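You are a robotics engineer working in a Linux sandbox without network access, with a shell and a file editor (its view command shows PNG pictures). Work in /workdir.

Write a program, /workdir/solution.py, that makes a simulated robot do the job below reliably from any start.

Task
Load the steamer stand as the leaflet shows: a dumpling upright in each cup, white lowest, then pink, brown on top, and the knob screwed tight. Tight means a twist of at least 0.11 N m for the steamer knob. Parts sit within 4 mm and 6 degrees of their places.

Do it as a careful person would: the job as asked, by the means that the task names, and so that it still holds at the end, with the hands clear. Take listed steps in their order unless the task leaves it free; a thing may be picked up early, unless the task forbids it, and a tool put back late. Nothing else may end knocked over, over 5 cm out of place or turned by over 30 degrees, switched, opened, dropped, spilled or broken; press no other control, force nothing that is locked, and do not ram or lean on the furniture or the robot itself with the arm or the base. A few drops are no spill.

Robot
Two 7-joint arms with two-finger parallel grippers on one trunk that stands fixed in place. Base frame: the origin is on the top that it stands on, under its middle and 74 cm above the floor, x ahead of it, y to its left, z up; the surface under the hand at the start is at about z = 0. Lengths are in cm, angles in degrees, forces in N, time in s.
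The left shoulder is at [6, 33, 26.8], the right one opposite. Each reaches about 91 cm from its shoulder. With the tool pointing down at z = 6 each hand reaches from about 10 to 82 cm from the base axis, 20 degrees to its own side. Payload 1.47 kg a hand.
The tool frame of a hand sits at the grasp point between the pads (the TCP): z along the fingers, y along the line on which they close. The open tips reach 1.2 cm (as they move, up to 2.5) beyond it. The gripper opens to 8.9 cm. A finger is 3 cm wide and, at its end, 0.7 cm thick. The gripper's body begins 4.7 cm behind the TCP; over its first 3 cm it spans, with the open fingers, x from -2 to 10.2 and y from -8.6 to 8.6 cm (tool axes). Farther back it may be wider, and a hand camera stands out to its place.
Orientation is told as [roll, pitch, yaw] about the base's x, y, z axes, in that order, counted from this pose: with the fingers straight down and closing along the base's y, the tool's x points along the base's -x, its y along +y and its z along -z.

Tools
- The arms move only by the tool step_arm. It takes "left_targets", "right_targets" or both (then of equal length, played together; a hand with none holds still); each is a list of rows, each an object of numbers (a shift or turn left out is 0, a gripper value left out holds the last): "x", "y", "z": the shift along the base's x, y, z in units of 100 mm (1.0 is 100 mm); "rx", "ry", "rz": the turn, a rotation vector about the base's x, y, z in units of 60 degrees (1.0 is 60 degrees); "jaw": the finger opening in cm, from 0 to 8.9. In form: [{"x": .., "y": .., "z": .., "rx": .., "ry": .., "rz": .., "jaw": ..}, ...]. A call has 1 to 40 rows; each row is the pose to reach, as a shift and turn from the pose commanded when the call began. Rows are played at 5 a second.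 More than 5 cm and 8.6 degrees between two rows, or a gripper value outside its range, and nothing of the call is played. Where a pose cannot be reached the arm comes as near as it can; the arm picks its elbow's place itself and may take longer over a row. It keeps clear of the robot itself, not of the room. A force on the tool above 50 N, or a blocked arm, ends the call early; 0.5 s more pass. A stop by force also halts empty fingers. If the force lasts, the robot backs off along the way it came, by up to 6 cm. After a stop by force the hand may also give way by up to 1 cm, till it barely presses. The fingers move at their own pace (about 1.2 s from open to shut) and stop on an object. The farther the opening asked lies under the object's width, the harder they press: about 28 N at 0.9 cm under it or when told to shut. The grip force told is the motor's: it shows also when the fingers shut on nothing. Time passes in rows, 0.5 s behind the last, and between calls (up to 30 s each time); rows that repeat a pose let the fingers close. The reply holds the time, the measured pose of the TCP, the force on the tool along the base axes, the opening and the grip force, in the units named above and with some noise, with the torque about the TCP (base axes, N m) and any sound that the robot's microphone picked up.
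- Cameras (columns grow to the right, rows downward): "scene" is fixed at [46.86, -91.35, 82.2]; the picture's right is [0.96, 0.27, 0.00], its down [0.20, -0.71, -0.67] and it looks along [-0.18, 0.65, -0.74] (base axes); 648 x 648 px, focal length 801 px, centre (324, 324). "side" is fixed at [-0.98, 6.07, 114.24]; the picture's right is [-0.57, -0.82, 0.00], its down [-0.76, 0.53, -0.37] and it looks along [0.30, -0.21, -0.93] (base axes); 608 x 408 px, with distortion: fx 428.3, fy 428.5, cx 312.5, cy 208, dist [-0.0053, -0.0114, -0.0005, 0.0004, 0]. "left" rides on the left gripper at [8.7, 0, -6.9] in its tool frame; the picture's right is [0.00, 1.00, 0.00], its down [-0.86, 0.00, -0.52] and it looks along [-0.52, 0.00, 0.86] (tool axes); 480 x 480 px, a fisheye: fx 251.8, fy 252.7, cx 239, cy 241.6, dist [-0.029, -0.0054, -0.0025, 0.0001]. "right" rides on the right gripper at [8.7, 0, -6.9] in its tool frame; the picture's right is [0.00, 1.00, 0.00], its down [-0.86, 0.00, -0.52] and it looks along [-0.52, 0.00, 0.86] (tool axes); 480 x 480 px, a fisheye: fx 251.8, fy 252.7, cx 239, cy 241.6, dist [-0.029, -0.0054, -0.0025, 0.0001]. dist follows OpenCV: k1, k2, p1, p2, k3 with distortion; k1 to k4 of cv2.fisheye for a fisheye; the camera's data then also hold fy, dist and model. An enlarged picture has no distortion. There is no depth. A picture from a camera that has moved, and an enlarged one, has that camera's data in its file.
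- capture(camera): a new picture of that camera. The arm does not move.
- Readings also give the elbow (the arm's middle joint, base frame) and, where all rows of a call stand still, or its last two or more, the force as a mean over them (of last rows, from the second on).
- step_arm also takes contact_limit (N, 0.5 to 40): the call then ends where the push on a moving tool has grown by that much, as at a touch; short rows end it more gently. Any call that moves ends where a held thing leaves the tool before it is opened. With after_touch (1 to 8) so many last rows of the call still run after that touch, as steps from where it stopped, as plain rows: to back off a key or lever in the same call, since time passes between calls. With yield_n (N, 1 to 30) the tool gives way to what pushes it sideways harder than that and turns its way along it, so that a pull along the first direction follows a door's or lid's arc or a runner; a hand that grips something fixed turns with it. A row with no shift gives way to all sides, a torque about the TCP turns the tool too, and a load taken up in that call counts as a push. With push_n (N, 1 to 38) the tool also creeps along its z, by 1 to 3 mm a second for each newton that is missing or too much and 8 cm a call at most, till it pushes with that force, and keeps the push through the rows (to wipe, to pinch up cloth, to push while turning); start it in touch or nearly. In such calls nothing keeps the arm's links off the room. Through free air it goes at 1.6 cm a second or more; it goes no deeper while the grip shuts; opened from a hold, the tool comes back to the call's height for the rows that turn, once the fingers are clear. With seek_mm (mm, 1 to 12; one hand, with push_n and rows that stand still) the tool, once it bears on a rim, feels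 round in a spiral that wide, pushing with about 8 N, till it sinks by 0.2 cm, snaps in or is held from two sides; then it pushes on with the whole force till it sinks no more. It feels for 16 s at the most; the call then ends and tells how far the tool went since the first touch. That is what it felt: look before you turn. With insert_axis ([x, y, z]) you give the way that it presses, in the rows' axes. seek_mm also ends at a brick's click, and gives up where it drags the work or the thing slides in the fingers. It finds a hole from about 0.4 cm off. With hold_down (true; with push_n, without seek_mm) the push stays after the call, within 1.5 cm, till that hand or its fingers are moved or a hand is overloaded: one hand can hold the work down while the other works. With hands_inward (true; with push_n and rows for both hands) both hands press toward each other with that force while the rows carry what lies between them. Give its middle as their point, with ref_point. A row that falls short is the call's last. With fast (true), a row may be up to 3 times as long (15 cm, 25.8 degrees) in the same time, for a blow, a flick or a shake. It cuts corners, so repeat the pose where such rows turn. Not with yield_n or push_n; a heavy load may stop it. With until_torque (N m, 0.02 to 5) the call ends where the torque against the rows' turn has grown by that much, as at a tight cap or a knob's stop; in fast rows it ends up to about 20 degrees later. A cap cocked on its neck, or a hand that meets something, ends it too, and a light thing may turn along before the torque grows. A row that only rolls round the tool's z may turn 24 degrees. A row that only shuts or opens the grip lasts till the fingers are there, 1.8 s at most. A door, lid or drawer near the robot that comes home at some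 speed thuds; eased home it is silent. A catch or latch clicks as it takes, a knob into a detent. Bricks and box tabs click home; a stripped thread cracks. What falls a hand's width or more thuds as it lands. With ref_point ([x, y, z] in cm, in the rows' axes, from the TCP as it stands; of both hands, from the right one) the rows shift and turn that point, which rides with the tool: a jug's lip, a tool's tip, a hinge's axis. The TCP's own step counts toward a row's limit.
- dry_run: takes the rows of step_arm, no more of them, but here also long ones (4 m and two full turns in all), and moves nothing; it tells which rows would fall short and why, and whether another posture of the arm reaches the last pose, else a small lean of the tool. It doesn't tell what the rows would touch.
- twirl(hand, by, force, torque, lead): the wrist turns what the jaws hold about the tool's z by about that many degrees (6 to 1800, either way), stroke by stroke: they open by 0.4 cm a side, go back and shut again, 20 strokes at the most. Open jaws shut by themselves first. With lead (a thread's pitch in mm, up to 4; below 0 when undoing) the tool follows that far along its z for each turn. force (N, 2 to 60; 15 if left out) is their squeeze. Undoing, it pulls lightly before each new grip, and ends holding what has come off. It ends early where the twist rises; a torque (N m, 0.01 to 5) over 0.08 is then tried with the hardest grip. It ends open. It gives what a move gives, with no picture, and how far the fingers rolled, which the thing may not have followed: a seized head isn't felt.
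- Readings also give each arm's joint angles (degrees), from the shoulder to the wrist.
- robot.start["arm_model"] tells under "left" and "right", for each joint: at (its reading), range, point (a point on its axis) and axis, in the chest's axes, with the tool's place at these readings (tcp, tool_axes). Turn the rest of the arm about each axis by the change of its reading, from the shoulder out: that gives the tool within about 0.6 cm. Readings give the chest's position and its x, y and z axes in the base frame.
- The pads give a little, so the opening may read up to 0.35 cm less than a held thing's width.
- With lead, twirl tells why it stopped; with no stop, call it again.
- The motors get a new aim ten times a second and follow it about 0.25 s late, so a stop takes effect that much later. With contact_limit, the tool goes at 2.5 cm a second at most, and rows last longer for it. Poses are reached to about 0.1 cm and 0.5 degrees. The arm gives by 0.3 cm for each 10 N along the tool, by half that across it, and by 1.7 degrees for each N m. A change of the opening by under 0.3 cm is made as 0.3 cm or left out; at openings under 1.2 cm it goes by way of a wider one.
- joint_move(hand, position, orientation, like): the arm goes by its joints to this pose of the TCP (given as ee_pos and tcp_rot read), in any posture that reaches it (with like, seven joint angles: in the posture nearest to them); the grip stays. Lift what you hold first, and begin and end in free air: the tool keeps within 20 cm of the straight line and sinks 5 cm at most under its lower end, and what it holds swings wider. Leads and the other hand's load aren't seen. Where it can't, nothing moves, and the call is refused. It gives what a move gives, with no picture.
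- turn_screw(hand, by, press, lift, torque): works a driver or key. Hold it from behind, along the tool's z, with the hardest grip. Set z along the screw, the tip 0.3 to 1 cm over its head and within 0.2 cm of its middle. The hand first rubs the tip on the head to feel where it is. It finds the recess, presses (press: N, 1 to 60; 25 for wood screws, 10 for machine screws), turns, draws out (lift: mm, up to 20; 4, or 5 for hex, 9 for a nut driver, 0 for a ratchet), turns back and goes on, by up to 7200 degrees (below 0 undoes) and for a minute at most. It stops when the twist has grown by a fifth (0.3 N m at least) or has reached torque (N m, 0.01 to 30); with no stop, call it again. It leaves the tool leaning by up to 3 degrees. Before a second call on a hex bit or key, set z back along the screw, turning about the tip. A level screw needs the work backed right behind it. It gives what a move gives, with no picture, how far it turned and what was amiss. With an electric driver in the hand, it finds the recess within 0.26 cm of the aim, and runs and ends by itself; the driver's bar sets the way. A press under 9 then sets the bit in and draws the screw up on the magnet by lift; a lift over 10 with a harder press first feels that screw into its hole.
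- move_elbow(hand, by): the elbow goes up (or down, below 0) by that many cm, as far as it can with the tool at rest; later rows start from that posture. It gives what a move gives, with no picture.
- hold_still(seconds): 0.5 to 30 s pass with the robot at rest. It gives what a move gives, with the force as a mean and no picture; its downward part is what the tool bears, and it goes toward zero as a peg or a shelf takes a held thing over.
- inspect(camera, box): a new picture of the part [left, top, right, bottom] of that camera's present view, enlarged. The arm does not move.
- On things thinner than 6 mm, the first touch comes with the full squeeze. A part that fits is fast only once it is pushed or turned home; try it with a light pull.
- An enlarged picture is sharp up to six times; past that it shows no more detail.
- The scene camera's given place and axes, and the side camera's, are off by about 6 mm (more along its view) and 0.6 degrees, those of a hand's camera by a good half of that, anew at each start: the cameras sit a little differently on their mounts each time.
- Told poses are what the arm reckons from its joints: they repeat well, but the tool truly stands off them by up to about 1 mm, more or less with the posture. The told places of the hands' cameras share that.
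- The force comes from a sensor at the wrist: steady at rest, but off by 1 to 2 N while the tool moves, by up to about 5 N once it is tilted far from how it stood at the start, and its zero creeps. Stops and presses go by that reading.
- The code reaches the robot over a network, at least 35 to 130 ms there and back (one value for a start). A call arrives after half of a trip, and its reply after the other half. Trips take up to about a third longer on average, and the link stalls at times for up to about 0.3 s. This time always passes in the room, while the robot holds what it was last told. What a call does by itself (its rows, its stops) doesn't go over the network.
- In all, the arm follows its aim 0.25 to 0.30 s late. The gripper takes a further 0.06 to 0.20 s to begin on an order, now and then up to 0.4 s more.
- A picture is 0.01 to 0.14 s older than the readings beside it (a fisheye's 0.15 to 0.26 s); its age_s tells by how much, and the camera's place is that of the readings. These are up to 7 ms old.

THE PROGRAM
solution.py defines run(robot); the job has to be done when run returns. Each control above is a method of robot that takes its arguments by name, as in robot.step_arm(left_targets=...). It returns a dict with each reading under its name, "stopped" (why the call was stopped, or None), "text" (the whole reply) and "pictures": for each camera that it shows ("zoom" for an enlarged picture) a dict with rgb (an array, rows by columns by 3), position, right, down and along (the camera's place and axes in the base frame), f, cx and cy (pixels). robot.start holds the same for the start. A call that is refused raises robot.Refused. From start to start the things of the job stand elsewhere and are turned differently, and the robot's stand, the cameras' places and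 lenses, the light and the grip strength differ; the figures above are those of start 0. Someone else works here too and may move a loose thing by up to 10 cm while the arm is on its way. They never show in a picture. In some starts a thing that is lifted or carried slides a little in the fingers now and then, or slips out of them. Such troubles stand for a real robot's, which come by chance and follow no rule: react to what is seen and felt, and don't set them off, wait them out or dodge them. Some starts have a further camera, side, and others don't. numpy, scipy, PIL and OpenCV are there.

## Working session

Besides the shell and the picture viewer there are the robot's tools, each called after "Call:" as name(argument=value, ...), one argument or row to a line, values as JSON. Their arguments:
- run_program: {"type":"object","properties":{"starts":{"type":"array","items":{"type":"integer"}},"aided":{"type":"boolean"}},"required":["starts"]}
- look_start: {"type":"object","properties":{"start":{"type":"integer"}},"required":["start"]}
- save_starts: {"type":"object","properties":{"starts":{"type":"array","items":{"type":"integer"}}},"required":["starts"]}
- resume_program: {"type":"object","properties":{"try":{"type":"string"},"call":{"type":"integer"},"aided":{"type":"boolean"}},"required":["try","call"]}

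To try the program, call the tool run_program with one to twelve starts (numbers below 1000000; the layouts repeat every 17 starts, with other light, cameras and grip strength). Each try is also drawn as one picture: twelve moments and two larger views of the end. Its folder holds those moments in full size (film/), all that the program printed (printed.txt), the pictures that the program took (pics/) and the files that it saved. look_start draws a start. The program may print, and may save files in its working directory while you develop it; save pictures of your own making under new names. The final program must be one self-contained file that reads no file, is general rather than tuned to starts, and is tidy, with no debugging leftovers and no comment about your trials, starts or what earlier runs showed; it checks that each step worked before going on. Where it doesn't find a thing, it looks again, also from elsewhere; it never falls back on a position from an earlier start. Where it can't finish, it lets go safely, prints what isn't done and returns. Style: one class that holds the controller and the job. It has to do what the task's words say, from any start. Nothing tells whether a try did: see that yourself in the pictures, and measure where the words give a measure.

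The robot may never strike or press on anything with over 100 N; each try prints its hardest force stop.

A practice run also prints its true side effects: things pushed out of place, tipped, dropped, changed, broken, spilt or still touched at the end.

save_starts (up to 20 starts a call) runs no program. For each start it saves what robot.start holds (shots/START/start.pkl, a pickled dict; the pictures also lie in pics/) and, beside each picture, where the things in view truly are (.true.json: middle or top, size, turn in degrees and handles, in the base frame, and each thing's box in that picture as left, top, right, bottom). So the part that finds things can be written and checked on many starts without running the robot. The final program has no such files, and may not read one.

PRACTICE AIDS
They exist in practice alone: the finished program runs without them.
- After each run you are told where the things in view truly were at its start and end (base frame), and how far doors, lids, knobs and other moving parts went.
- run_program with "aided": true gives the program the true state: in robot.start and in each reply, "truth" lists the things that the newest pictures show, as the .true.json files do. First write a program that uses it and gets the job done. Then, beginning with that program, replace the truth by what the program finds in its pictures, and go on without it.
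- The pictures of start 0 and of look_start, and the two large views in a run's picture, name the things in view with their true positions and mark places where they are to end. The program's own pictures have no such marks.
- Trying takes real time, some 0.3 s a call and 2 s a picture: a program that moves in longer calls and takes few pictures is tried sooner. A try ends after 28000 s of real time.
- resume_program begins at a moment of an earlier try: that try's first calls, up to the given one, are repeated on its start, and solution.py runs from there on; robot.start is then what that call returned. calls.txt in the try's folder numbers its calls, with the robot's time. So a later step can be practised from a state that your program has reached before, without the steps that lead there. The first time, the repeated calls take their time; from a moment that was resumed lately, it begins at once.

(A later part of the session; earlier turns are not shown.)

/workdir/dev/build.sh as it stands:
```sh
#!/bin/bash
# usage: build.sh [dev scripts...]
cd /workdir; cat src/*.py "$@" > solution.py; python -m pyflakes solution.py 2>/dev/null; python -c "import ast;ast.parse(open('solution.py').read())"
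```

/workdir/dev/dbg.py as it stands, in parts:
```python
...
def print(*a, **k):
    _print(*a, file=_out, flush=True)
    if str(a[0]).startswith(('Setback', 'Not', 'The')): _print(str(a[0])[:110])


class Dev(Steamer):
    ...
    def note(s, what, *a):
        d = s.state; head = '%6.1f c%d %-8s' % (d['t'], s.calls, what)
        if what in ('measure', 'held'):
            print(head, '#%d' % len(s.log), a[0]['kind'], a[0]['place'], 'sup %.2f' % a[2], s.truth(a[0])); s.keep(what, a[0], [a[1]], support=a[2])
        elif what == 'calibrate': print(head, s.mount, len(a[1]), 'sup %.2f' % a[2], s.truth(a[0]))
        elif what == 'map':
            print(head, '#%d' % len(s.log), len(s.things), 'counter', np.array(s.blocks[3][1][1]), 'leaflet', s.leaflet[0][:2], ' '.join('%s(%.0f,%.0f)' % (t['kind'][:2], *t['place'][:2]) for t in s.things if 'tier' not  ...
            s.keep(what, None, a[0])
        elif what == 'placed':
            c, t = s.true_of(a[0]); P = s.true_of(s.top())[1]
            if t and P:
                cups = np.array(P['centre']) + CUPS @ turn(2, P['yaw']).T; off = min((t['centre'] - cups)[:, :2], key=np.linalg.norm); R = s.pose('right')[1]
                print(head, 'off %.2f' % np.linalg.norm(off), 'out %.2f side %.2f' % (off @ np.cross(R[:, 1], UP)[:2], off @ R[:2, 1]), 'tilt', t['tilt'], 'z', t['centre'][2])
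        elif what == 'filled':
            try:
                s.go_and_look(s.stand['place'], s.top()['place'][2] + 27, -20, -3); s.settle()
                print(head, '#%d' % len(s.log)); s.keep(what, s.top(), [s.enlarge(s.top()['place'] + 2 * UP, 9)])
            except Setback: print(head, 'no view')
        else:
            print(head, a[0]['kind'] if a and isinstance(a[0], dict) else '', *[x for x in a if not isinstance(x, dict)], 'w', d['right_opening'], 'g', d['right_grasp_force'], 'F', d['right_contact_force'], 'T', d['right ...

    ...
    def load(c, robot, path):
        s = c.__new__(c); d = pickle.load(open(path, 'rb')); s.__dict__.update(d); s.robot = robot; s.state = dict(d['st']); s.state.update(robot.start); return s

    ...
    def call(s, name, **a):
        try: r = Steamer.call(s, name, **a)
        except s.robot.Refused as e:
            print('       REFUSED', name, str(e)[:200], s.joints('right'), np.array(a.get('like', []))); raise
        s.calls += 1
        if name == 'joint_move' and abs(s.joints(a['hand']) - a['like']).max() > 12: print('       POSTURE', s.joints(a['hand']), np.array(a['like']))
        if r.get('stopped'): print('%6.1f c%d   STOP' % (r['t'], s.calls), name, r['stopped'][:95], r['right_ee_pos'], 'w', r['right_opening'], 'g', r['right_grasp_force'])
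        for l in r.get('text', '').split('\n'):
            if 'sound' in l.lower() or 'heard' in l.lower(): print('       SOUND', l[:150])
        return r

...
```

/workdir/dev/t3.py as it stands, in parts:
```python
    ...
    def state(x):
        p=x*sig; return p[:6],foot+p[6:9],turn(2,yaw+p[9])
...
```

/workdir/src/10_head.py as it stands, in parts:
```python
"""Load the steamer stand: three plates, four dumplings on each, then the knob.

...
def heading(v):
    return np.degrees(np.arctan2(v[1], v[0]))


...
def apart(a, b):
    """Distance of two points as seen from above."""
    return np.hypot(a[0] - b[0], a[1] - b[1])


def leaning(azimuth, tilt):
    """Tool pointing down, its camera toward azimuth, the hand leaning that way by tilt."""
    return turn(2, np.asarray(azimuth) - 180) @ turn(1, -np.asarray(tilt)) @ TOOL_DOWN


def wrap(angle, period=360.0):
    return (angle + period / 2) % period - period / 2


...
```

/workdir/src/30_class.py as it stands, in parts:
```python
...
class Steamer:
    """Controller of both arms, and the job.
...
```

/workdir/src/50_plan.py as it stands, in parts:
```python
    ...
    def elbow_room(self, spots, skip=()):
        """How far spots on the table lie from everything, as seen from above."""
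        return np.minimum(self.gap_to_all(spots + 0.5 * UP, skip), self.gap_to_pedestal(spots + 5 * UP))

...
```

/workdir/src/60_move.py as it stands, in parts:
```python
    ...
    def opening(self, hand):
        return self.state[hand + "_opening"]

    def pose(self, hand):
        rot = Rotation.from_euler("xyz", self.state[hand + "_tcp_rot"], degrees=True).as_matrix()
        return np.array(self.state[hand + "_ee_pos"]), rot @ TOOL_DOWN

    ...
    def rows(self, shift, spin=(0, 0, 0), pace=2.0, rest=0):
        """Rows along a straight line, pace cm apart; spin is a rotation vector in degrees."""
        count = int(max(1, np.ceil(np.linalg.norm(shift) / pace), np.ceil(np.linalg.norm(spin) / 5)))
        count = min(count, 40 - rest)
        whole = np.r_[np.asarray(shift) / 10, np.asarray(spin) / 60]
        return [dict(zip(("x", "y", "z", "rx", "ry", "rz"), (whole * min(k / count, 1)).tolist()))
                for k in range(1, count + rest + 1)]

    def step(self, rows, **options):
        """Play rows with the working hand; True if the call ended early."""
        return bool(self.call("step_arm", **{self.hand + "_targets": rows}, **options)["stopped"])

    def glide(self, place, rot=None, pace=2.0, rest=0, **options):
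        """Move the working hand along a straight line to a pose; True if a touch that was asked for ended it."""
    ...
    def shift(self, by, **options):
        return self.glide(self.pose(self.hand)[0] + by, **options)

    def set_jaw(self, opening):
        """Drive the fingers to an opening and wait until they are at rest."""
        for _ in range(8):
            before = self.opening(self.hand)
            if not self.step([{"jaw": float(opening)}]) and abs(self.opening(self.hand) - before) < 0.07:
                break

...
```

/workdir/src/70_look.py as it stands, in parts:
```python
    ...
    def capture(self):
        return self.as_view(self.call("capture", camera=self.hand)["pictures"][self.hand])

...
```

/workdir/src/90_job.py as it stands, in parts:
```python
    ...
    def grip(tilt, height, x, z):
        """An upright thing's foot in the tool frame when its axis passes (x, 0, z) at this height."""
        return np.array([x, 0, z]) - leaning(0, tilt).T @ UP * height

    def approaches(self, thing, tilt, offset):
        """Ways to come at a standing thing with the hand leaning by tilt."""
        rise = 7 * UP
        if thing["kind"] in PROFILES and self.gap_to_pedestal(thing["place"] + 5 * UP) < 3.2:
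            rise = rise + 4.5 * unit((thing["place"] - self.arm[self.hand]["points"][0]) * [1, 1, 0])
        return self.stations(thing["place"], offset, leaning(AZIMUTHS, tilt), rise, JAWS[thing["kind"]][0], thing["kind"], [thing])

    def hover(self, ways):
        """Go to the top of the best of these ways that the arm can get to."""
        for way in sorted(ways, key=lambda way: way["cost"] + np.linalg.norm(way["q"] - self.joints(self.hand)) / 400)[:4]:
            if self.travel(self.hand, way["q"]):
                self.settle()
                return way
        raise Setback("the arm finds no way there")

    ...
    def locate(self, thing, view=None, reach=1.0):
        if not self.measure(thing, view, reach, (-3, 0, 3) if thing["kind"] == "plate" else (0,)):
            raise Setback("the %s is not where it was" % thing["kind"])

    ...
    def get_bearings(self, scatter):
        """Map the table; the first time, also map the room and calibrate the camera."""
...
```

```bash
cd /workdir && cat > dev/e11.py <<'E'


def run(robot):
    s = Dev(robot); Dev.note = Steamer.note; Dev.call = Steamer.call
    rng = np.random.default_rng(int(robot.start['right_ee_pos'][0] * 100))
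    def go(*rows): s.step(list(rows)); return (s.opening('right'), s.state['right_grasp_force'], bool(s.state['stopped']))
    def true(p): return min([t for t in s.state['truth'] if 'dumpling' in t['name']], key=lambda t: apart(t['centre'], p))
    s.get_bearings(0)
    D = sorted([t for t in s.things if t['kind'] in COLOURS], key=lambda t: -min(s.elbow_room(t['place'], [t]), 6) + apart(t['place'], (36, -33)) / 30)
    for d in D[:3]:
        try:
            s.set_jaw(4.8)
            way = s.hover(s.approaches(d, 20, s.grip(20, .85, .85, 2.45)))
            s.locate(d, reach=1.2)
            az = heading(way['rot'][:, 0]); first = True
            for k in range(80):
                t = true(d['place']); d['place'][:2] = t['centre'][:2]
                if t['tilt'] > 10: break
                v = dict(tilt=rng.uniform(5, 33), h=rng.uniform(0.65, 1.15), x=rng.uniform(0, 1.1), y=rng.uniform(-.15, .15), az=rng.uniform(-15, 15), ask=rng.uniform(2.7, 3.05), rise=int(rng.random() < .5))
                rot = leaning(az + v['az'], v['tilt']); off = s.grip(v['tilt'], v['h'], v['x'], 2.45) + [0, v['y'], 0]
                goal = d['place'] - rot @ off
                s.glide(goal + (3 if first else 0.8) * UP, rot); first = False
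                s.glide(goal, rot, rest=1)
                v['yaw'] = wrap(t['yaw'] - heading(rot[:, 1]))
                if v['rise']: R = [go(*[dict(z=0.012 * (j + 1), jaw=v['ask']) for j in range(6)])]
                else: R = [go(dict(jaw=v['ask']))]
                R += [go({}), go({})]
                t = true(d['place'])
                print(repr(dict({a: round(float(b), 2) for a, b in v.items()}, R=R, z=round(float(t['centre'][2] - d['place'][2] - 1.6), 1), tl=t['tilt'], kind=d['kind'])))
                if v['rise']: s.step(s.rows(goal + 0.05 * UP - s.pose('right')[0], pace=0.4))
                go(dict(jaw=4.8))
                if s.opening('right') < 4.6: go(dict(jaw=4.8))
            s.shift(7 * UP)
        except Setback as e: print('#', e); s.shift(7 * UP)
E
dev/build.sh dev/dbg.py dev/e11.py
```

```text
(no output)
```

Call:
run_program(
  starts=[0,2,6,10],
  aided=true,
)

```text
start 0: the program ran to its end; ended at 1804 s after 1611 calls; force stops 0; side effects: none; picture: runs/027_start0/film.png
truly, at the start (base frame, cm): steamer stand middle [13.7, -10.9, 8.1], turned 18.0 degrees; steamer plate middle [18.6, 13.0, 2.3], turned -64.0 degrees; white dumpling middle [12.8, -22.5, 1.6], turned 114.0 degrees; white dumpling middle [55.4, -48.2, 1.6], turned 118.0 degrees; white dumpling middle [30.7, -56.9, 1.6], turned -24.0 degrees; white dumpling middle [37.8, -35.9, 2.0], turned -145.0 degrees; steamer plate middle [47.7, 16.5, 2.3], turned -70.0 degrees; pink dumpling middle [49.7, -17.5, 1.6], turned 71.0 degrees; pink dumpling middle [27.0, -29.3, 1.6], turned -90.0 degrees; pink dumpling middle [43.8, -22.8, 1.6], turned 77.0 degrees; pink dumpling middle [37.4, -21.6, 1.6], turned -112.0 degrees; steamer plate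 middle [45.5, -2.2, 2.3], turned -50.0 degrees; brown dumpling middle [29.0, -40.1, 2.0], turned -43.0 degrees; brown dumpling middle [47.2, -44.2, 2.0], turned -29.0 degrees; brown dumpling middle [33.9, -46.2, 2.0], turned -96.0 degrees; brown dumpling middle [19.7, -48.8, 1.6], turned -107.0 degrees
truly, at the end (base frame, cm): steamer stand middle [13.7, -10.9, 8.1], turned 18.0 degrees; steamer plate middle [18.6, 13.0, 2.3], turned -64.0 degrees; white dumpling middle [12.8, -22.5, 1.6], turned 114.0 degrees; white dumpling middle [55.4, -48.2, 1.6], turned 118.0 degrees; white dumpling middle [30.7, -56.9, 1.6], turned -24.0 degrees; white dumpling middle [37.8, -35.9, 2.0], turned -144.0 degrees; steamer plate middle [47.7, 16.5, 2.3], turned -70.0 degrees; pink dumpling middle [49.7, -17.5, 1.6], turned 71.0 degrees; pink dumpling middle [27.0, -29.3, 1.6], turned -90.0 degrees; pink dumpling middle [43.8, -22.8, 1.6], turned 77.0 degrees; pink dumpling middle [37.5, -23.3, 1.6], turned -124.0 degrees; steamer plate middle [45.5, -2.2, 2.3], turned -50.0 degrees; brown dumpling middle [27.3, -41.9, 2.0], turned -65.0 degrees; brown dumpling middle [47.2, -44.2, 2.0], turned -29.0 degrees; brown dumpling middle [33.1, -48.3, 2.0], turned -120.0 degrees; brown dumpling middle [19.7, -48.8, 1.6], turned -107.0 degrees

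start 2: the program ran to its end; ended at 1875 s after 1619 calls; force stops 0; side effects: ds pink0 broken; ds brown0 broken; picture: runs/027_start2/film.png
truly, at the start (base frame, cm): steamer stand middle [19.5, -10.3, 8.1], turned -56.0 degrees; steamer plate middle [20.3, 11.7, 2.3], turned 172.0 degrees; white dumpling middle [47.3, -15.8, 1.6], turned -60.0 degrees; white dumpling middle [27.6, -37.1, 2.0], turned 50.0 degrees; white dumpling middle [38.1, -26.5, 1.6], turned -162.0 degrees; white dumpling middle [43.5, -48.1, 2.0], turned 128.0 degrees; steamer plate middle [46.2, 16.7, 2.3], turned -81.0 degrees; pink dumpling middle [46.0, -25.5, 1.6], turned -49.0 degrees; pink dumpling middle [33.1, -50.4, 2.0], turned 63.0 degrees; pink dumpling middle [15.5, -24.6, 1.6], turned -152.0 degrees; pink dumpling middle [34.9, -34.1, 2.0], turned 103.0 degrees; steamer plate middle [41.6, -1.7, 2.3], turned -17.0 degrees; brown dumpling middle [28.5, -24.1, 1.6], turned -161.0 degrees; brown dumpling middle [56.7, -56.2, 1.6], turned 116.0 degrees; brown dumpling middle [15.9, -50.4, 1.6], turned -128.0 degrees; brown dumpling middle [40.3, -55.0, 1.6], turned 25.0 degrees
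truly, at the end (base frame, cm): steamer stand middle [19.5, -10.3, 8.1], turned -56.0 degrees; steamer plate middle [20.3, 11.7, 2.3], turned 172.0 degrees; white dumpling middle [48.4, -16.5, 1.6], turned -49.0 degrees; white dumpling middle [27.6, -37.1, 2.0], turned 50.0 degrees; white dumpling middle [38.1, -26.5, 1.6], turned -162.0 degrees; white dumpling middle [43.5, -48.1, 2.0], turned 128.0 degrees; steamer plate middle [46.2, 16.7, 2.3], turned -81.0 degrees; pink dumpling middle [46.4, -26.1, 1.6], turned -38.0 degrees; pink dumpling middle [33.1, -50.4, 2.0], turned 63.0 degrees; pink dumpling middle [15.5, -24.6, 1.6], turned -152.0 degrees; pink dumpling middle [34.9, -34.1, 2.0], turned 103.0 degrees; steamer plate middle [41.6, -1.7, 2.3], turned -17.0 degrees; brown dumpling middle [28.8, -25.7, 1.6], turned -158.0 degrees; brown dumpling middle [56.7, -56.2, 1.6], turned 116.0 degrees; brown dumpling middle [15.9, -50.4, 1.6], turned -128.0 degrees; brown dumpling middle [40.3, -55.0, 1.6], turned 25.0 degrees

start 6: the program ran to its end; ended at 1767 s after 1587 calls; force stops 0; side effects: none; picture: runs/027_start6/film.png
truly, at the start (base frame, cm): steamer stand middle [21.1, -15.1, 8.1], turned -140.0 degrees; steamer plate middle [22.9, 15.3, 2.3], turned -76.0 degrees; white dumpling middle [12.1, -41.9, 1.6], turned 85.0 degrees; white dumpling middle [48.8, -30.0, 1.6], turned 132.0 degrees; white dumpling middle [37.0, -20.1, 1.6], turned 162.0 degrees; white dumpling middle [32.6, -38.7, 2.0], turned -119.0 degrees; steamer plate middle [50.3, 16.6, 2.3], turned -83.0 degrees; pink dumpling middle [38.9, -38.8, 2.0], turned -173.0 degrees; pink dumpling middle [25.0, -41.1, 2.0], turned -166.0 degrees; pink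 dumpling middle [40.5, -27.5, 1.6], turned -32.0 degrees; pink dumpling middle [55.5, -52.8, 1.6], turned 128.0 degrees; steamer plate middle [42.1, -4.4, 2.3], turned 6.0 degrees; brown dumpling middle [8.1, -16.6, 1.6], turned 77.0 degrees; brown dumpling middle [39.9, -56.2, 1.6], turned -173.0 degrees; brown dumpling middle [61.8, -46.2, 1.6], turned 85.0 degrees; brown dumpling middle [44.6, -50.9, 2.0], turned 163.0 degrees
truly, at the end (base frame, cm): steamer stand middle [21.1, -15.1, 8.1], turned -140.0 degrees; steamer plate middle [22.9, 15.3, 2.3], turned -76.0 degrees; white dumpling middle [12.1, -41.9, 1.6], turned 85.0 degrees; white dumpling middle [48.8, -30.0, 1.6], turned 132.0 degrees; white dumpling middle [38.0, -20.1, 1.6], turned 162.0 degrees; white dumpling middle [32.6, -38.7, 2.0], turned -119.0 degrees; steamer plate middle [50.3, 16.6, 2.3], turned -83.0 degrees; pink dumpling middle [38.9, -38.8, 2.0], turned -173.0 degrees; pink dumpling middle [25.0, -41.1, 2.0], turned -166.0 degrees; pink dumpling middle [40.5, -27.5, 1.6], turned -32.0 degrees; pink dumpling middle [55.5, -52.8, 1.6], turned 128.0 degrees; steamer plate middle [42.1, -4.4, 2.3], turned 6.0 degrees; brown dumpling middle [8.7, -16.4, 1.6], turned 80.0 degrees; brown dumpling middle [39.9, -56.2, 1.6], turned -173.0 degrees; brown dumpling middle [63.2, -46.3, 1.6], turned 101.0 degrees; brown dumpling middle [44.6, -50.9, 2.0], turned 163.0 degrees

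start 10: the program crashed; ended at 1523 s after 1367 calls; force stops 0; side effects: none; picture: runs/027_start10/film.png
truly, at the start (base frame, cm): steamer stand middle [26.4, -17.4, 8.1], turned -91.0 degrees; steamer plate middle [24.1, 2.2, 2.3], turned 2.0 degrees; white dumpling middle [24.7, -31.7, 1.6], turned -5.0 degrees; white dumpling middle [41.9, -29.7, 1.6], turned 79.0 degrees; white dumpling middle [31.5, -34.8, 1.6], turned -2.0 degrees; white dumpling middle [20.4, -47.1, 1.6], turned 13.0 degrees; steamer plate middle [42.3, 11.3, 2.3], turned -92.0 degrees; pink dumpling middle [16.6, -34.6, 1.6], turned -127.0 degrees; pink dumpling middle [32.3, -28.2, 1.6], turned 56.0 degrees; pink dumpling middle [45.8, -39.1, 2.0], turned 33.0 degrees; pink dumpling middle [47.6, -22.5, 1.6], turned 29.0 degrees; steamer plate middle [45.5, -7.2, 2.3], turned -50.0 degrees; brown dumpling middle [30.1, -41.4, 2.0], turned -154.0 degrees; brown dumpling middle [39.6, -39.6, 2.0], turned -87.0 degrees; brown dumpling middle [14.3, -41.7, 1.6], turned -178.0 degrees; brown dumpling middle [62.6, -51.9, 1.6], turned 92.0 degrees
truly, at the end (base frame, cm): steamer stand middle [26.4, -17.4, 8.1], turned -91.0 degrees; steamer plate middle [24.1, 2.2, 2.3], turned 2.0 degrees; white dumpling middle [24.7, -31.7, 1.6], turned -5.0 degrees; white dumpling middle [42.7, -27.3, 1.6], turned 61.0 degrees; white dumpling middle [31.5, -34.8, 1.6], turned -2.0 degrees; white dumpling middle [20.4, -47.1, 1.6], turned 13.0 degrees; steamer plate middle [42.3, 11.3, 2.3], turned -92.0 degrees; pink dumpling middle [16.6, -34.6, 1.6], turned -127.0 degrees; pink dumpling middle [32.3, -28.2, 1.6], turned 56.0 degrees; pink dumpling middle [45.8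, -39.1, 2.0], turned 33.0 degrees; pink dumpling middle [46.8, -22.1, 1.6], turned 18.0 degrees; steamer plate middle [45.5, -7.2, 2.3], turned -50.0 degrees; brown dumpling middle [30.1, -41.4, 2.0], turned -154.0 degrees; brown dumpling middle [39.6, -39.6, 2.0], turned -87.0 degrees; brown dumpling middle [14.3, -41.7, 1.6], turned -178.0 degrees; brown dumpling middle [64.4, -51.1, 1.6], turned 99.0 degrees
Traceback (most recent call last):
  File "solution.py", line 1409, in run
    s.glide(goal, rot, rest=1)
    ~~~~~~~^^^^^^^^^^^^^^^^^^^
  File "solution.py", line 713, in glide
    raise Setback("the hand fell short of its aim")
<run_path>.Setback: the hand fell short of its aim

During handling of the above exception, another exception occurred:

Traceback (most recent call last):
  File "solution.py", line 1420, in run
    except Setback as e: print('#', e); s.shift(7 * UP)
                                        ~~~~~~~^^^^^^^^
  File "solution.py", line 717, in shift
    return self.glide(self.pose(self.hand)[0] + by, **options)
           ~~~~~~~~~~^^^^^^^^^^^^^^^^^^^^^^^^^^^^^^^^^^^^^^^^^
  File "solution.py", line 713, in glide
    raise Setback("the hand fell short of its aim")
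<run_path>.Setback: the hand fell short of its aim
```

```bash
cd /workdir && cat > dev/a1.py <<'E'
import glob,sys,numpy as np
D=[]
for f in sorted(glob.glob('runs/%s*/log.txt'%sys.argv[1])):
    for l in open(f):
        if l.startswith('{'): d=eval(l); d['f']=f; D.append(d)
        elif l.startswith('#'): print(f,l.strip())
for d in D:
    R=d['R']; ws=[r[0] for r in R]
    d['bad']=int(any(r[2] for r in R) or max(ws)-min(ws)>0.13 or max(r[1] for r in R)>9); d['g']=np.median([r[1] for r in R]); d['w']=np.median(ws)
print(len(D),np.mean([d['bad'] for d in D]))
def tab(k,edges,S=D,fn=None):
    x=np.array([fn(d) if fn else d[k] for d in S]); b=np.array([d['bad'] for d in S]); g=np.array([d['g'] for d in S])
    print(k,' | '.join('%g: %d/%d g%.1f'%(lo,b[m].sum(),m.sum(),g[m&(b==0)].mean()) for lo,hi in zip(edges,edges[1:]) for m in [(x>=lo)&(x<hi)] if m.any()))
if __name__=='__main__':
  tab('rise',[0,1,2])
  for r in (0,1):
    S=[d for d in D if d['rise']==r]; print('rise',r)
    tab('tilt',[0,12,19,26,40],S); tab('h',[.6,.78,.9,1.02,1.2],S); tab('x',[0,.28,.55,.83,1.2],S); tab('ask',[2.7,2.79,2.88,2.97,3.1],S); tab('y',[0,.05,.1,.2],S,lambda d:abs(d['y']))
  b=np.array([d['bad'] for d in D]); y=np.radians([d['yaw'] for d in D]); g=np.array([d['g'] for d in D])
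  print([(n,round(abs(((b-b.mean())*np.exp(1j*n*y)).sum())/np.sqrt(b.sum()),1),round(abs(((g-g.mean())*np.exp(1j*n*y))[b==0].mean()),2)) for n in range(2,41,2)])
E
python dev/a1.py 027
```

```text
runs/027_start10/log.txt # the hand fell short of its aim
runs/027_start6/log.txt # the hand fell short of its aim
919 0.03482045701849837
rise 0: 8/431 g4.1 | 1: 24/488 g3.9
rise 0
tilt 0: 1/104 g4.0 | 12: 2/112 g4.1 | 19: 1/100 g4.3 | 26: 4/115 g4.1
h 0.6: 1/116 g4.2 | 0.78: 1/112 g4.2 | 0.9: 2/110 g4.1 | 1.02: 4/93 g3.9
x 0: 1/102 g4.1 | 0.28: 2/101 g4.2 | 0.55: 2/118 g4.2 | 0.83: 3/110 g4.1
ask 2.7: 0/96 g5.5 | 2.79: 3/124 g4.5 | 2.88: 2/102 g3.6 | 2.97: 3/109 g2.9
y 0: 4/138 g4.2 | 0.05: 1/132 g4.0 | 0.1: 3/161 g4.1
rise 1
tilt 0: 7/117 g4.0 | 12: 6/119 g3.9 | 19: 4/140 g3.8 | 26: 7/112 g4.1
h 0.6: 2/140 g4.1 | 0.78: 6/106 g4.0 | 0.9: 6/119 g3.9 | 1.02: 10/123 g3.8
x 0: 5/116 g4.0 | 0.28: 6/116 g3.8 | 0.55: 4/114 g3.9 | 0.83: 9/142 g4.0
ask 2.7: 2/118 g5.3 | 2.79: 7/131 g4.2 | 2.88: 7/119 g3.5 | 2.97: 8/120 g2.7
y 0: 5/144 g3.9 | 0.05: 10/169 g4.0 | 0.1: 9/175 g3.9
[(2, np.float64(3.2), np.float64(0.14)), (4, np.float64(1.4), np.float64(0.06)), (6, np.float64(1.5), np.float64(0.02)), (8, np.float64(0.1), np.float64(0.07)), (10, np.float64(1.2), np.float64(0.29)), (12, np.float64(0.7), np.float64(0.03)), (14, np.float64(0.8), np.float64(0.05)), (16, np.float64(0.7), np.float64(0.12)), (18, np.float64(1.6), np.float64(0.05)), (20, np.float64(0.7), np.float64(0.09)), (22, np.float64(1.0), np.float64(0.0)), (24, np.float64(1.2), np.float64(0.03)), (26, np.float64(1.0), np.float64(0.03)), (28, np.float64(0.5), np.float64(0.04)), (30, np.float64(0.5), np.float64(0.07)), (32, np.float64(0.6), np.float64(0.03)), (34, np.float64(1.0), np.float64(0.02)), (36, np.float64(1.2), np.float64(0.03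)), (38, np.float64(1.4), np.float64(0.11)), (40, np.float64(0.5), np.float64(0.04))]
```

```bash
cd /workdir && cat > dev/a2.py <<'E'
exec(open('dev/a1.py').read().split("if __name__")[0])
for i,d in enumerate(D):
    if d['bad']: print(d['f'][9:16],i,d['kind'][:2],'r%d t%2.0f h%.2f x%.2f y%+.2f a%.2f yaw%4.0f'%tuple(d[k] for k in('rise','tilt','h','x','y','ask','yaw')),' '.join('%.2f/%.1f%s'%(w,g,'!'*s) for w,g,s in d['R']),d['z'],d['tl'])
import itertools
for k,G in itertools.groupby(D,key=lambda d:(d['f'],d['kind'])):
    G=list(G); ok=[d for d in G if not d['bad']]; a=np.array([d['ask'] for d in ok]); g=np.array([d['g'] for d in ok]); w=np.array([d['w'] for d in ok])
    print(k[0][9:16],k[1],len(G),sum(d['bad'] for d in G),'g at 2.9 %.1f'%np.polyval(np.polyfit(a,g,1),2.9),'gmax',g.max(),'g vs w-ask',np.polyfit(w-a,g,1).round(1), 'yaw',np.round(np.median([d['yaw'] for d in G])))
E
python dev/a2.py 027
```

```text
runs/027_start10/log.txt # the hand fell short of its aim
runs/027_start6/log.txt # the hand fell short of its aim
919 0.03482045701849837
start2/ 461 br r1 t12 h1.13 x0.14 y+0.13 a2.75 yaw -65 2.76/0.7! 2.76/1.1 2.76/0.7 0.0 0
start2/ 465 br r1 t 6 h0.92 x0.22 y+0.09 a2.88 yaw -61 2.90/8.1 2.48/15.8! 2.90/1.3 0.0 0
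start2/ 474 br r0 t15 h0.89 x1.10 y-0.12 a2.95 yaw -44 3.15/0.0 3.11/6.0! 3.04/2.9 0.0 0
start2/ 478 br r0 t 7 h1.00 x0.77 y-0.12 a2.84 yaw -58 2.87/6.5 3.01/4.7! 2.87/1.9 0.0 0
start2/ 479 br r0 t33 h1.08 x0.14 y+0.09 a2.85 yaw -31 2.87/9.5 3.15/9.0! 2.97/3.5 0.0 0
start2/ 483 br r1 t10 h1.14 x0.76 y-0.05 a2.86 yaw -47 3.11/1.4! 2.83/0.0 2.83/0.2 0.0 0
start2/ 487 br r0 t30 h0.69 x0.89 y-0.02 a2.97 yaw -70 3.11/1.1 2.90/4.3 2.90/4.0 0.0 1
start2/ 497 br r1 t 6 h1.08 x0.35 y+0.05 a2.82 yaw -59 2.83/0.0! 2.83/0.4 2.83/0.0 0.0 0
start2/ 506 br r1 t11 h0.86 x0.74 y+0.09 a3.03 yaw -65 3.04/0.2! 3.04/0.7 3.04/0.3 0.0 0
start2/ 515 br r1 t18 h0.91 x0.53 y+0.14 a2.83 yaw -39 3.67/0.1 2.87/2.6! 2.83/1.5 0.0 0
start2/ 516 br r1 t11 h0.81 x0.63 y-0.00 a2.88 yaw -50 3.04/2.1! 2.90/1.7 2.90/1.0 0.0 0
start2/ 523 pi r1 t32 h1.00 x1.08 y+0.12 a3.00 yaw  -1 3.11/3.3! 3.01/0.8 3.01/0.9 0.0 0
start2/ 532 pi r1 t25 h1.05 x1.00 y-0.11 a2.95 yaw  -0 2.90/2.7 3.04/3.2! 2.97/1.0 0.0 0
start2/ 541 pi r0 t20 h1.05 x1.01 y+0.02 a3.04 yaw  -9 3.15/2.4 3.36/6.0! 3.15/2.5 0.0 0
start2/ 555 pi r1 t32 h1.05 x0.95 y+0.03 a2.86 yaw   1 2.90/0.6! 2.90/0.8 2.90/1.4 0.0 0
start2/ 559 pi r0 t19 h1.05 x0.53 y+0.03 a2.96 yaw  -5 3.04/6.2 3.08/2.7! 3.04/1.8 0.0 0
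start2/ 560 pi r1 t24 h0.70 x1.05 y+0.12 a3.02 yaw -28 3.92/0.9! 3.04/0.6 3.04/1.0 0.0 0
start2/ 569 pi r1 t29 h1.07 x1.04 y-0.08 a2.85 yaw  -2 2.76/15.3 3.18/0.9! 2.87/0.3 0.0 0
start2/ 571 pi r1 t13 h0.80 x0.05 y-0.13 a2.91 yaw  10 3.88/0.1! 2.97/2.2 2.90/1.2 0.0 0
start2/ 586 pi r1 t 7 h1.02 x0.27 y-0.13 a2.97 yaw  11 3.46/1.1! 3.01/0.1 3.01/0.0 0.0 0
start2/ 590 pi r1 t28 h0.99 x0.34 y+0.02 a2.87 yaw  13 2.90/1.3! 2.90/1.5 2.90/1.1 0.1 1
start2/ 591 pi r1 t15 h1.03 x0.88 y-0.06 a2.93 yaw  -3 3.01/0.8! 2.87/0.1! 2.90/0.1 0.0 0
start2/ 592 pi r0 t29 h1.05 x0.33 y-0.11 a2.86 yaw  16 2.83/10.1 3.01/3.0! 2.90/1.9 0.0 0
start2/ 610 wh r1 t21 h0.91 x0.88 y-0.14 a2.89 yaw -19 3.29/2.8! 2.97/2.8 2.97/2.8 0.0 0
start2/ 616 wh r1 t22 h1.04 x0.60 y-0.05 a2.98 yaw -22 3.08/1.5! 3.08/1.8 3.08/2.0 0.5 1
start2/ 624 wh r1 t16 h0.79 x0.99 y-0.09 a2.94 yaw   3 3.01/1.6! 3.01/1.4 3.01/1.9 0.0 0
start2/ 644 wh r1 t26 h1.04 x0.34 y+0.11 a2.85 yaw   5 2.87/1.4! 2.90/1.6 2.90/1.3 0.2 10
start2/ 647 wh r1 t18 h0.75 x0.20 y+0.00 a3.05 yaw  -0 3.81/1.3! 3.81/1.1 3.08/1.3 0.0 1
start2/ 661 wh r1 t11 h0.84 x0.99 y+0.05 a2.71 yaw -17 2.83/3.2! 2.83/3.1 2.83/2.2 0.1 4
start2/ 666 wh r0 t30 h0.95 x0.77 y-0.02 a3.01 yaw -21 3.08/1.7 3.29/3.2! 3.60/0.1 0.0 0
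start2/ 674 wh r1 t31 h0.91 x0.50 y+0.03 a3.01 yaw -12 3.11/3.4! 3.04/1.7 3.08/0.9 0.0 0
start6/ 692 wh r1 t30 h0.89 x0.52 y+0.06 a2.98 yaw-126 2.72/19.3 3.76/1.2! 3.08/2.0 0.0 0
start0/ brown 160 0 g at 2.9 3.9 gmax 6.9 g vs w-ask [17.6  0.7] yaw 55.0
start0/ pink 80 0 g at 2.9 4.0 gmax 6.5 g vs w-ask [15.5  1.3] yaw -49.0
start10 white 80 0 g at 2.9 4.1 gmax 6.8 g vs w-ask [15.6  1. ] yaw 163.0
start10 pink 80 0 g at 2.9 4.0 gmax 6.8 g vs w-ask [15.5  1.1] yaw 55.0
start10 brown 42 0 g at 2.9 4.1 gmax 6.7 g vs w-ask [15.2  1.2] yaw 52.0
start2/ brown 80 11 g at 2.9 2.9 gmax 5.8 g vs w-ask [17.1  1.3] yaw -50.0
start2/ pink 80 12 g at 2.9 2.8 gmax 6.2 g vs w-ask [16.3  1.2] yaw -2.0
start2/ white 80 8 g at 2.9 3.2 gmax 6.0 g vs w-ask [13.3  1.8] yaw -17.0
start6/ white 80 1 g at 2.9 3.9 gmax 6.6 g vs w-ask [17.3  0.8] yaw -121.0
start6/ brown 157 0 g at 2.9 4.2 gmax 7.3 g vs w-ask [16.5  1.2] yaw 77.0
```

```bash
cd /workdir && cat > dev/a2.py <<'E'
exec(open('dev/a1.py').read().split("if __name__")[0])
import itertools
for k,G in itertools.groupby(D,key=lambda d:d['f']):
    G=list(G); print(k)
    S=[d for d in G if d['rise']]
    for lo,hi in ((.6,.78),(.78,.9),(.9,1.02),(1.02,1.2)):
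        print('  h',lo,' '.join('%d'%round(d['z']*10) for d in sorted(S,key=lambda d:d['ask']) if lo<=d['h']<hi))
    S=[d for d in G if not d['rise'] and not d['bad']]
    A=np.array([[1,d['ask']-2.9,d['h']-.85,d['tilt']/10-2,d['x']-.5,np.cos(np.radians(10*d['yaw'])),np.sin(np.radians(10*d['yaw']))] for d in S]); 
    for key in 'gw':
        g=np.array([d[key] for d in S]); c=np.linalg.lstsq(A,g,rcond=None)[0]; print('  ',key,c.round(2),(A@c-g).std().round(2))
E
python dev/a2.py 027; grep -h "right_grasp_force\|opening" shots/2/*.txt 2>/dev/null | head; python - <<'E'
import pickle
for n in (0,2,6,8,10,12):
    d=pickle.load(open(f'/workdir/shots/{n}/start.pkl','rb')); print(n,d['right_opening'],d['left_opening'],list(d['pictures']))
print([k for k in d]); print(d['text'][-1500:])
E
```

```text
runs/027_start10/log.txt # the hand fell short of its aim
runs/027_start6/log.txt # the hand fell short of its aim
919 0.03482045701849837
runs/027_start0/log.txt
  h 0.6 6 5 5 6 6 5 6 5 6 6 6 6 5 5 5 5 7 6 6 5 5 6 6 6 7 5 6 6 6 4 6 6 5 5 6 6 5 6
  h 0.78 5 6 6 5 5 6 5 6 6 6 5 4 5 5 5 6 6 6 5 6 5 6 3 6 6 5 6 6 6 5 6 7 5
  h 0.9 5 6 6 5 6 6 6 6 6 5 6 5 6 6 6 6 6 6 2 5 6 6 7 6 5 6 5
  h 1.02 7 5 5 6 6 6 5 5 5 5 6 7 5 6 3 6 5 6 6 6 5 5 5 6 7 6 6 5 5 7
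   g [ 4.12 -9.65 -0.58 -0.04  0.1   0.6  -0.01] 0.4
   w [ 3.08  0.63 -0.03  0.   -0.01  0.03 -0.  ] 0.02
runs/027_start10/log.txt
  h 0.6 6 5 6 5 6 6 6 6 6 6 6 6 6 6 6 6 3 7 5 6 5 4 5 6 6 6 5 6 6 6 5 6
  h 0.78 5 6 4 6 6 6 6 3 6 3 6 5 6 4 6 6 6 6 5 6
  h 0.9 7 5 6 6 6 6 6 6 5 5 6 6 6 5 5 5 6 5 5 6 5 6
  h 1.02 5 5 6 5 5 6 5 5 6 6 7 6 7 6 6 6 6 6 5 5 6 6 6 5 6 5 7 6 6 6 6 6 5
   g [ 4.17 -9.66 -0.7   0.03  0.1   0.47  0.01] 0.39
   w [ 3.1   0.53 -0.05  0.   -0.01  0.04  0.  ] 0.02
runs/027_start2/log.txt
  h 0.6 6 6 6 6 5 7 6 6 6 6 5 5 5 5 6 7 5 6 6 6 4 6 4 6 6 5 6 6 6 6 0 5 5 5 6 7 0
  h 0.78 5 1 5 6 5 6 5 6 5 6 6 5 0 6 5 0 6 0 7 5 6 5 6 0
  h 0.9 5 5 5 5 6 4 6 6 6 6 5 5 0 5 5 6 6 6 1 7 0 6 7 0 6 6 5 5 6 6 5 5 6 0 6 5 0 2
  h 1.02 4 6 5 0 5 5 6 5 5 5 0 4 5 6 6 0 2 5 0 0 6 6 6 5 0 6 0 5 6 1 5 0 6 5 6 6 6
   g [  2.93 -10.31   0.11  -0.21   0.04   0.54   0.02] 0.71
   w [ 3.    0.54  0.02 -0.    0.    0.03 -0.01] 0.05
runs/027_start6/log.txt
  h 0.6 6 6 5 5 6 6 6 5 6 6 5 6 6 7 5 5 6 6 6 5 6 5 6 5 5 4 6 5 6 6 4 6 6
  h 0.78 6 5 5 6 5 6 5 6 5 5 5 5 6 6 5 5 6 5 6 6 6 4 6 0 4 5 6 6 6
  h 0.9 6 4 6 5 5 6 6 6 5 5 4 6 7 5 5 5 6 6 6 5 6 5 5 5 6 6 5 5 6 6 5 5
  h 1.02 5 3 6 6 6 6 5 4 6 6 5 5 6 6 5 5 6 6 6 6 5 6 7
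   g [  4.3  -10.41  -1.26   0.02   0.     0.48  -0.1 ] 0.45
   w [ 3.09  0.56 -0.03 -0.    0.    0.04  0.01] 0.02
0 8.87 8.87 ['scene', 'right', 'left', 'side']
2 8.89 8.89 ['scene', 'right', 'left', 'side']
6 8.88 8.88 ['scene', 'right', 'left', 'side']
8 8.88 8.88 ['scene', 'right', 'left', 'side']
10 8.88 8.88 ['scene', 'right', 'left', 'side']
12 8.88 8.88 ['scene', 'right', 'left', 'side']
['stopped', 'text', 't', 'left_ee_pos', 'left_tcp_rot', 'left_contact_force', 'left_ft_torque', 'left_opening', 'left_grasp_force', 'left_joint angles', 'left_elbow', 'right_ee_pos', 'right_tcp_rot', 'right_contact_force', 'right_ft_torque', 'right_opening', 'right_grasp_force', 'right_joint angles', 'right_elbow', 'chest position', 'chest axes', 'pictures', 'arm_model']
t: 0.0
left_ee_pos: [45.88, -6.11, 21.91]
left_tcp_rot: [0.0, 0.0, 0.1]
left_contact_force: [0.0, 0.0, 0.0]
left_ft_torque: [0.0, 0.0, 0.0]
left_opening: 8.88
left_grasp_force: 0.1
left_joint angles: [37.2, 17.5, 8.3, 96.2, -2.7, 66.4, -133.7]
left_elbow: [16.5, 24.1, 53.22]
right_ee_pos: [6.82, -73.06, 27.39]
right_tcp_rot: [0.0, 0.0, 0.0]
right_contact_force: [0.0, 0.0, 0.0]
right_ft_torque: [0.0, 0.0, 0.0]
right_opening: 8.88
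right_grasp_force: 0.1
right_joint angles: [-88.2, -14.8, -0.6, 124.7, -0.2, 70.0, 91.3]
right_elbow: [5.89, -30.6, 56.5]
chest position: [-0.01, 0.01, 26.8]
chest axes: [[1.0, 0.0, 0.0], [0.0, 1.0, 0.0], [0.0, 0.0, 1.0]]
```

```bash
cd /workdir && cat > solution.py <<'E'
import numpy as np
def run(robot):
    out=open('log.txt','w')
    def go(*rows,**k): return robot.step_arm(right_targets=list(rows),**k)
    def rep(r): return '%.2f/%.1f%s'%(r['right_opening'],r['right_grasp_force'],'!' if r.get('stopped') else '')
    r=robot.capture(camera='right'); print(list(r),r['text'][:200],file=out,flush=True)
    n=0
    for k in range(25):
        r=go(dict(jaw=2.9,z=0.0005)); t0=r['t']; L=[rep(r)]
        if r['stopped'] or not(2.88<r['right_opening']<3.2 and r['right_grasp_force']<5.5):
            n+=1
            for j in range(14):
                r=robot.capture(camera='right')
                L.append(('%.1f:'%(r['t']-t0)+rep(r)) if 'right_opening' in r else str(r['pictures']['right'].get('age_s')))
        print(*L,file=out,flush=True)
        go(dict(jaw=4.6,z=-0.0005)); go(dict(jaw=4.6))
        if n==3: break
E
```

```text
(no output)
```

Call:
resume_program(
  try="024_start8",
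  call=65,
)

```text
start 8: the program ran to its end; ended at 168 s after 115 calls; force stops 0; side effects: ds white1 broken; picture: runs/028_start8/film.png
truly, at the start (base frame, cm): steamer stand middle [29.1, -31.2, 8.1], turned -89.0 degrees; steamer plate middle [15.4, -12.7, 2.3], turned 179.0 degrees; white dumpling middle [27.6, -43.8, 1.6], turned -121.0 degrees; white dumpling middle [42.3, -37.3, 1.6], turned -171.0 degrees; white dumpling middle [48.1, -61.5, 2.0], turned 103.0 degrees; white dumpling middle [9.8, -60.6, 1.6], turned 60.0 degrees; steamer plate middle [48.8, -3.2, 2.3], turned -77.0 degrees; pink dumpling middle [48.6, -55.3, 2.0], turned 98.0 degrees; pink dumpling middle [27.4, -76.7, 1.6], turned 108.0 degrees; pink dumpling middle [19.1, -46.1, 1.6], turned 6.0 degrees; pink dumpling middle [7.7, -50.3, 1.6], turned -73.0 degrees; steamer plate middle [45.5, -22.2, 2.3], turned -50.0 degrees; brown dumpling middle [28.7, -62.4, 2.0], turned 165.0 degrees; brown dumpling middle [56.0, -62.0, 1.6], turned 57.0 degrees; brown dumpling middle [34.6, -59.0, 2.0], turned -22.0 degrees; brown dumpling middle [48.6, -37.5, 1.6], turned -111.0 degrees
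truly, at the end (base frame, cm): steamer stand middle [29.1, -31.2, 8.1], turned -89.0 degrees; steamer plate middle [15.4, -12.7, 2.3], turned 179.0 degrees; white dumpling middle [27.6, -43.8, 1.6], turned -121.0 degrees; white dumpling middle [42.1, -37.1, 1.6], turned -165.0 degrees; white dumpling middle [48.1, -61.5, 2.0], turned 103.0 degrees; white dumpling middle [9.8, -60.6, 1.6], turned 60.0 degrees; steamer plate middle [48.8, -3.2, 2.3], turned -77.0 degrees; pink dumpling middle [48.6, -55.3, 2.0], turned 98.0 degrees; pink dumpling middle [27.4, -76.7, 1.6], turned 108.0 degrees; pink dumpling middle [19.1, -46.1, 1.6], turned 6.0 degrees; pink dumpling middle [7.7, -50.3, 1.6], turned -73.0 degrees; steamer plate middle [29.0, -31.2, 3.5], turned -10.0 degrees; brown dumpling middle [28.7, -62.4, 2.0], turned 165.0 degrees; brown dumpling middle [56.0, -62.0, 1.6], turned 57.0 degrees; brown dumpling middle [34.6, -59.0, 2.0], turned -22.0 degrees; brown dumpling middle [48.6, -37.5, 1.6], turned -111.0 degrees
```

```bash
cd /workdir && cat runs/028*/log.txt | cut -c1-500; ls runs/028*/pics | head -50 | tr '\n' ' '
```

```text
['stopped', 'text', 'taken', 'pictures'] taken
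3.08/4.6! 0.184 0.167 0.17 0.173 0.19 0.193 0.196 0.189 0.192 0.195 0.179 0.182 0.185 0.178
2.84/9.3 0.193 0.186 0.189 0.192 0.175 0.178 0.172 0.175 0.178 0.181 0.198 0.167 0.17 0.197
3.00/2.2
3.00/3.0
3.00/2.9
3.00/3.3
3.00/3.1
3.00/2.8
3.00/3.4
2.96/3.0
2.96/2.4
2.96/1.8
2.92/3.3
2.96/2.1
2.96/2.7
2.96/2.6
2.92/2.5
2.92/2.8
2.92/3.0
2.92/2.5
2.92/3.1
2.96/2.2
2.96/2.3
3.00/2.4! 0.173 0.176 0.179 0.172 0.176 0.179 0.195 0.165 0.168 0.195 0.198 0.168 0.194 0.187
080_right.json 080_right.png 082_right.json 082_right.png 083_right.json 083_right.png 084_right.json 084_right.png 085_right.json 085_right.png 086_right.json 086_right.png 087_right.json 087_right.png 088_right.json 088_right.png 089_right.json 089_right.png 090_right.json 090_right.png 091_right.json 091_right.png 092_right.json 092_right.png 093_right.json 093_right.png 094_right.json 094_right.png 095_right.json 095_right.png 100_right.json 100_right.png 101_right.json 101_right.png 102_right.json 102_right.png 103_right.json 103_right.png 104_right.json 104_right.png 105_right.json 105_right.png 106_right.json 106_right.png 107_right.json 107_right.png 108_right.json 108_right.png 109_right.json 109_right.png 
```

```bash
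cd /workdir && sed -n 64,100p runs/028_start8/calls.txt | tr '\n' ';'; python - <<'E'
import cv2,glob,numpy as np
F=sorted(glob.glob('/workdir/runs/028_start8/pics/*_right.png'))
ims=[cv2.imread(f)[190:310,150:330] for f in F[1:29]]
cv2.imwrite('/tmp/v.png',np.vstack([np.hstack(ims[i:i+7]) for i in range(0,28,7)]))
E
```

```text
64 85.0 s step_arm;65 86.2 s step_arm;66 86.3 s capture;67 87.1 s step_arm;68 87.2 s capture;69 87.2 s capture;70 87.3 s capture;71 87.3 s capture;72 87.4 s capture;73 87.5 s capture;74 87.5 s capture;75 87.6 s capture;76 87.7 s capture;77 87.7 s capture;78 87.8 s capture;79 87.9 s capture;80 87.9 s capture;81 88.0 s capture;82 89.2 s step_arm;83 90.0 s step_arm;84 91.2 s step_arm;85 91.3 s capture;86 91.3 s capture;87 91.4 s capture;88 91.5 s capture;89 91.5 s capture;90 91.6 s capture;91 91.7 s capture;92 91.7 s capture;93 91.8 s capture;94 91.9 s capture;95 91.9 s capture;96 92.0 s capture;97 92.1 s capture;98 92.1 s capture;99 93.3 s step_arm;100 94.2 s step_arm;
```

View /tmp/v.png

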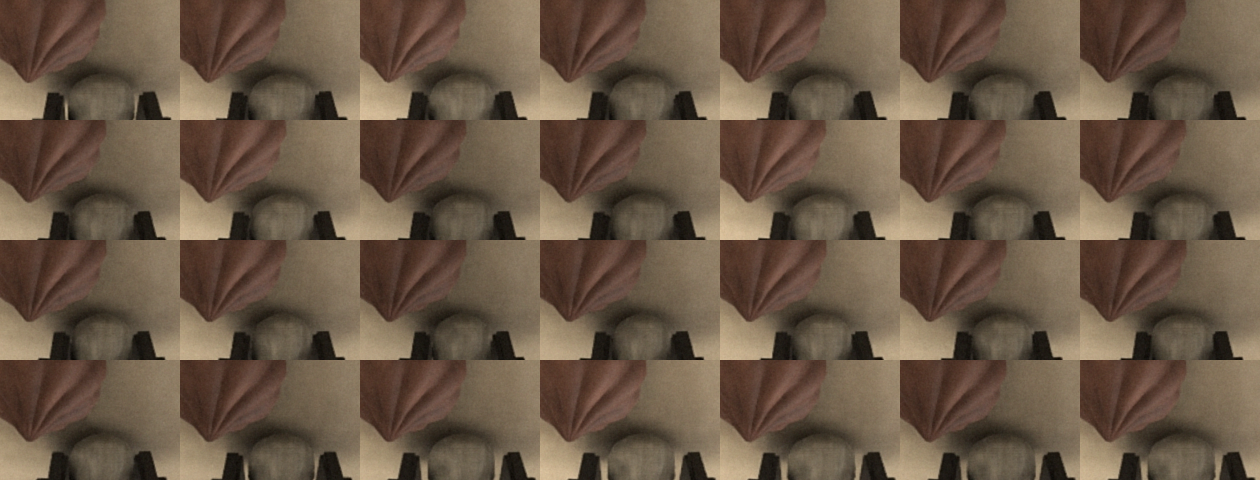

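```bash
cd /workdir && python - <<'E'
import cv2,glob,numpy as np
F=sorted(glob.glob('/workdir/runs/028_start8/pics/*_right.png'))
L=[]
for f in F:
    g=cv2.imread(f,0).astype(float)[296:304].mean(0)
    def edge(a,b,s):
        x=np.arange(a,b); d=np.maximum(s*(g[x+1]-g[x-1]),0)**4; return (x*d).sum()/d.sum()
    l,r=edge(178,206,-1),edge(284,312,1); L.append('%.1f,%.1f'%(244-l,r-244))
print(L[0]); [print(*L[i:i+14]) for i in (1,15,29)]
ims=[cv2.resize(cv2.imread(F[i])[255:345,175:315],None,fx=3,fy=3,interpolation=cv2.INTER_CUBIC) for i in (0,8,21,22,24,28)]
cv2.imwrite('/tmp/v.png',np.clip(np.vstack([np.hstack(ims[i:i+3]) for i in (0,3)])*1.6,0,255))
E
```

```text
43.4,59.5
50.1,61.5 45.8,61.9 45.5,61.7 45.2,61.5 45.2,61.4 44.8,61.0 44.5,60.7 44.2,60.3 43.9,60.3 43.8,60.0 43.7,59.9 43.7,59.8 43.5,59.8 43.6,59.8
43.5,59.8 43.1,59.4 42.6,59.0 42.1,58.3 41.4,57.5 40.4,56.5 41.1,57.3 45.2,61.2 50.8,61.5 54.8,40.2 54.7,40.4 54.7,41.0 54.7,41.2 54.5,40.8
44.5,60.7 44.5,60.7 44.3,60.6 44.2,60.4 44.2,60.4 44.2,60.3 44.2,60.3 43.9,60.3 43.9,60.2 44.0,60.3 44.0,60.2 43.9,60.3 43.9,60.3 44.0,60.2[ WARN:0@0.377] global loadsave.cpp:1063 imwrite_ Unsupported depth image for selected encoder is fallbacked to CV_8U.
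```

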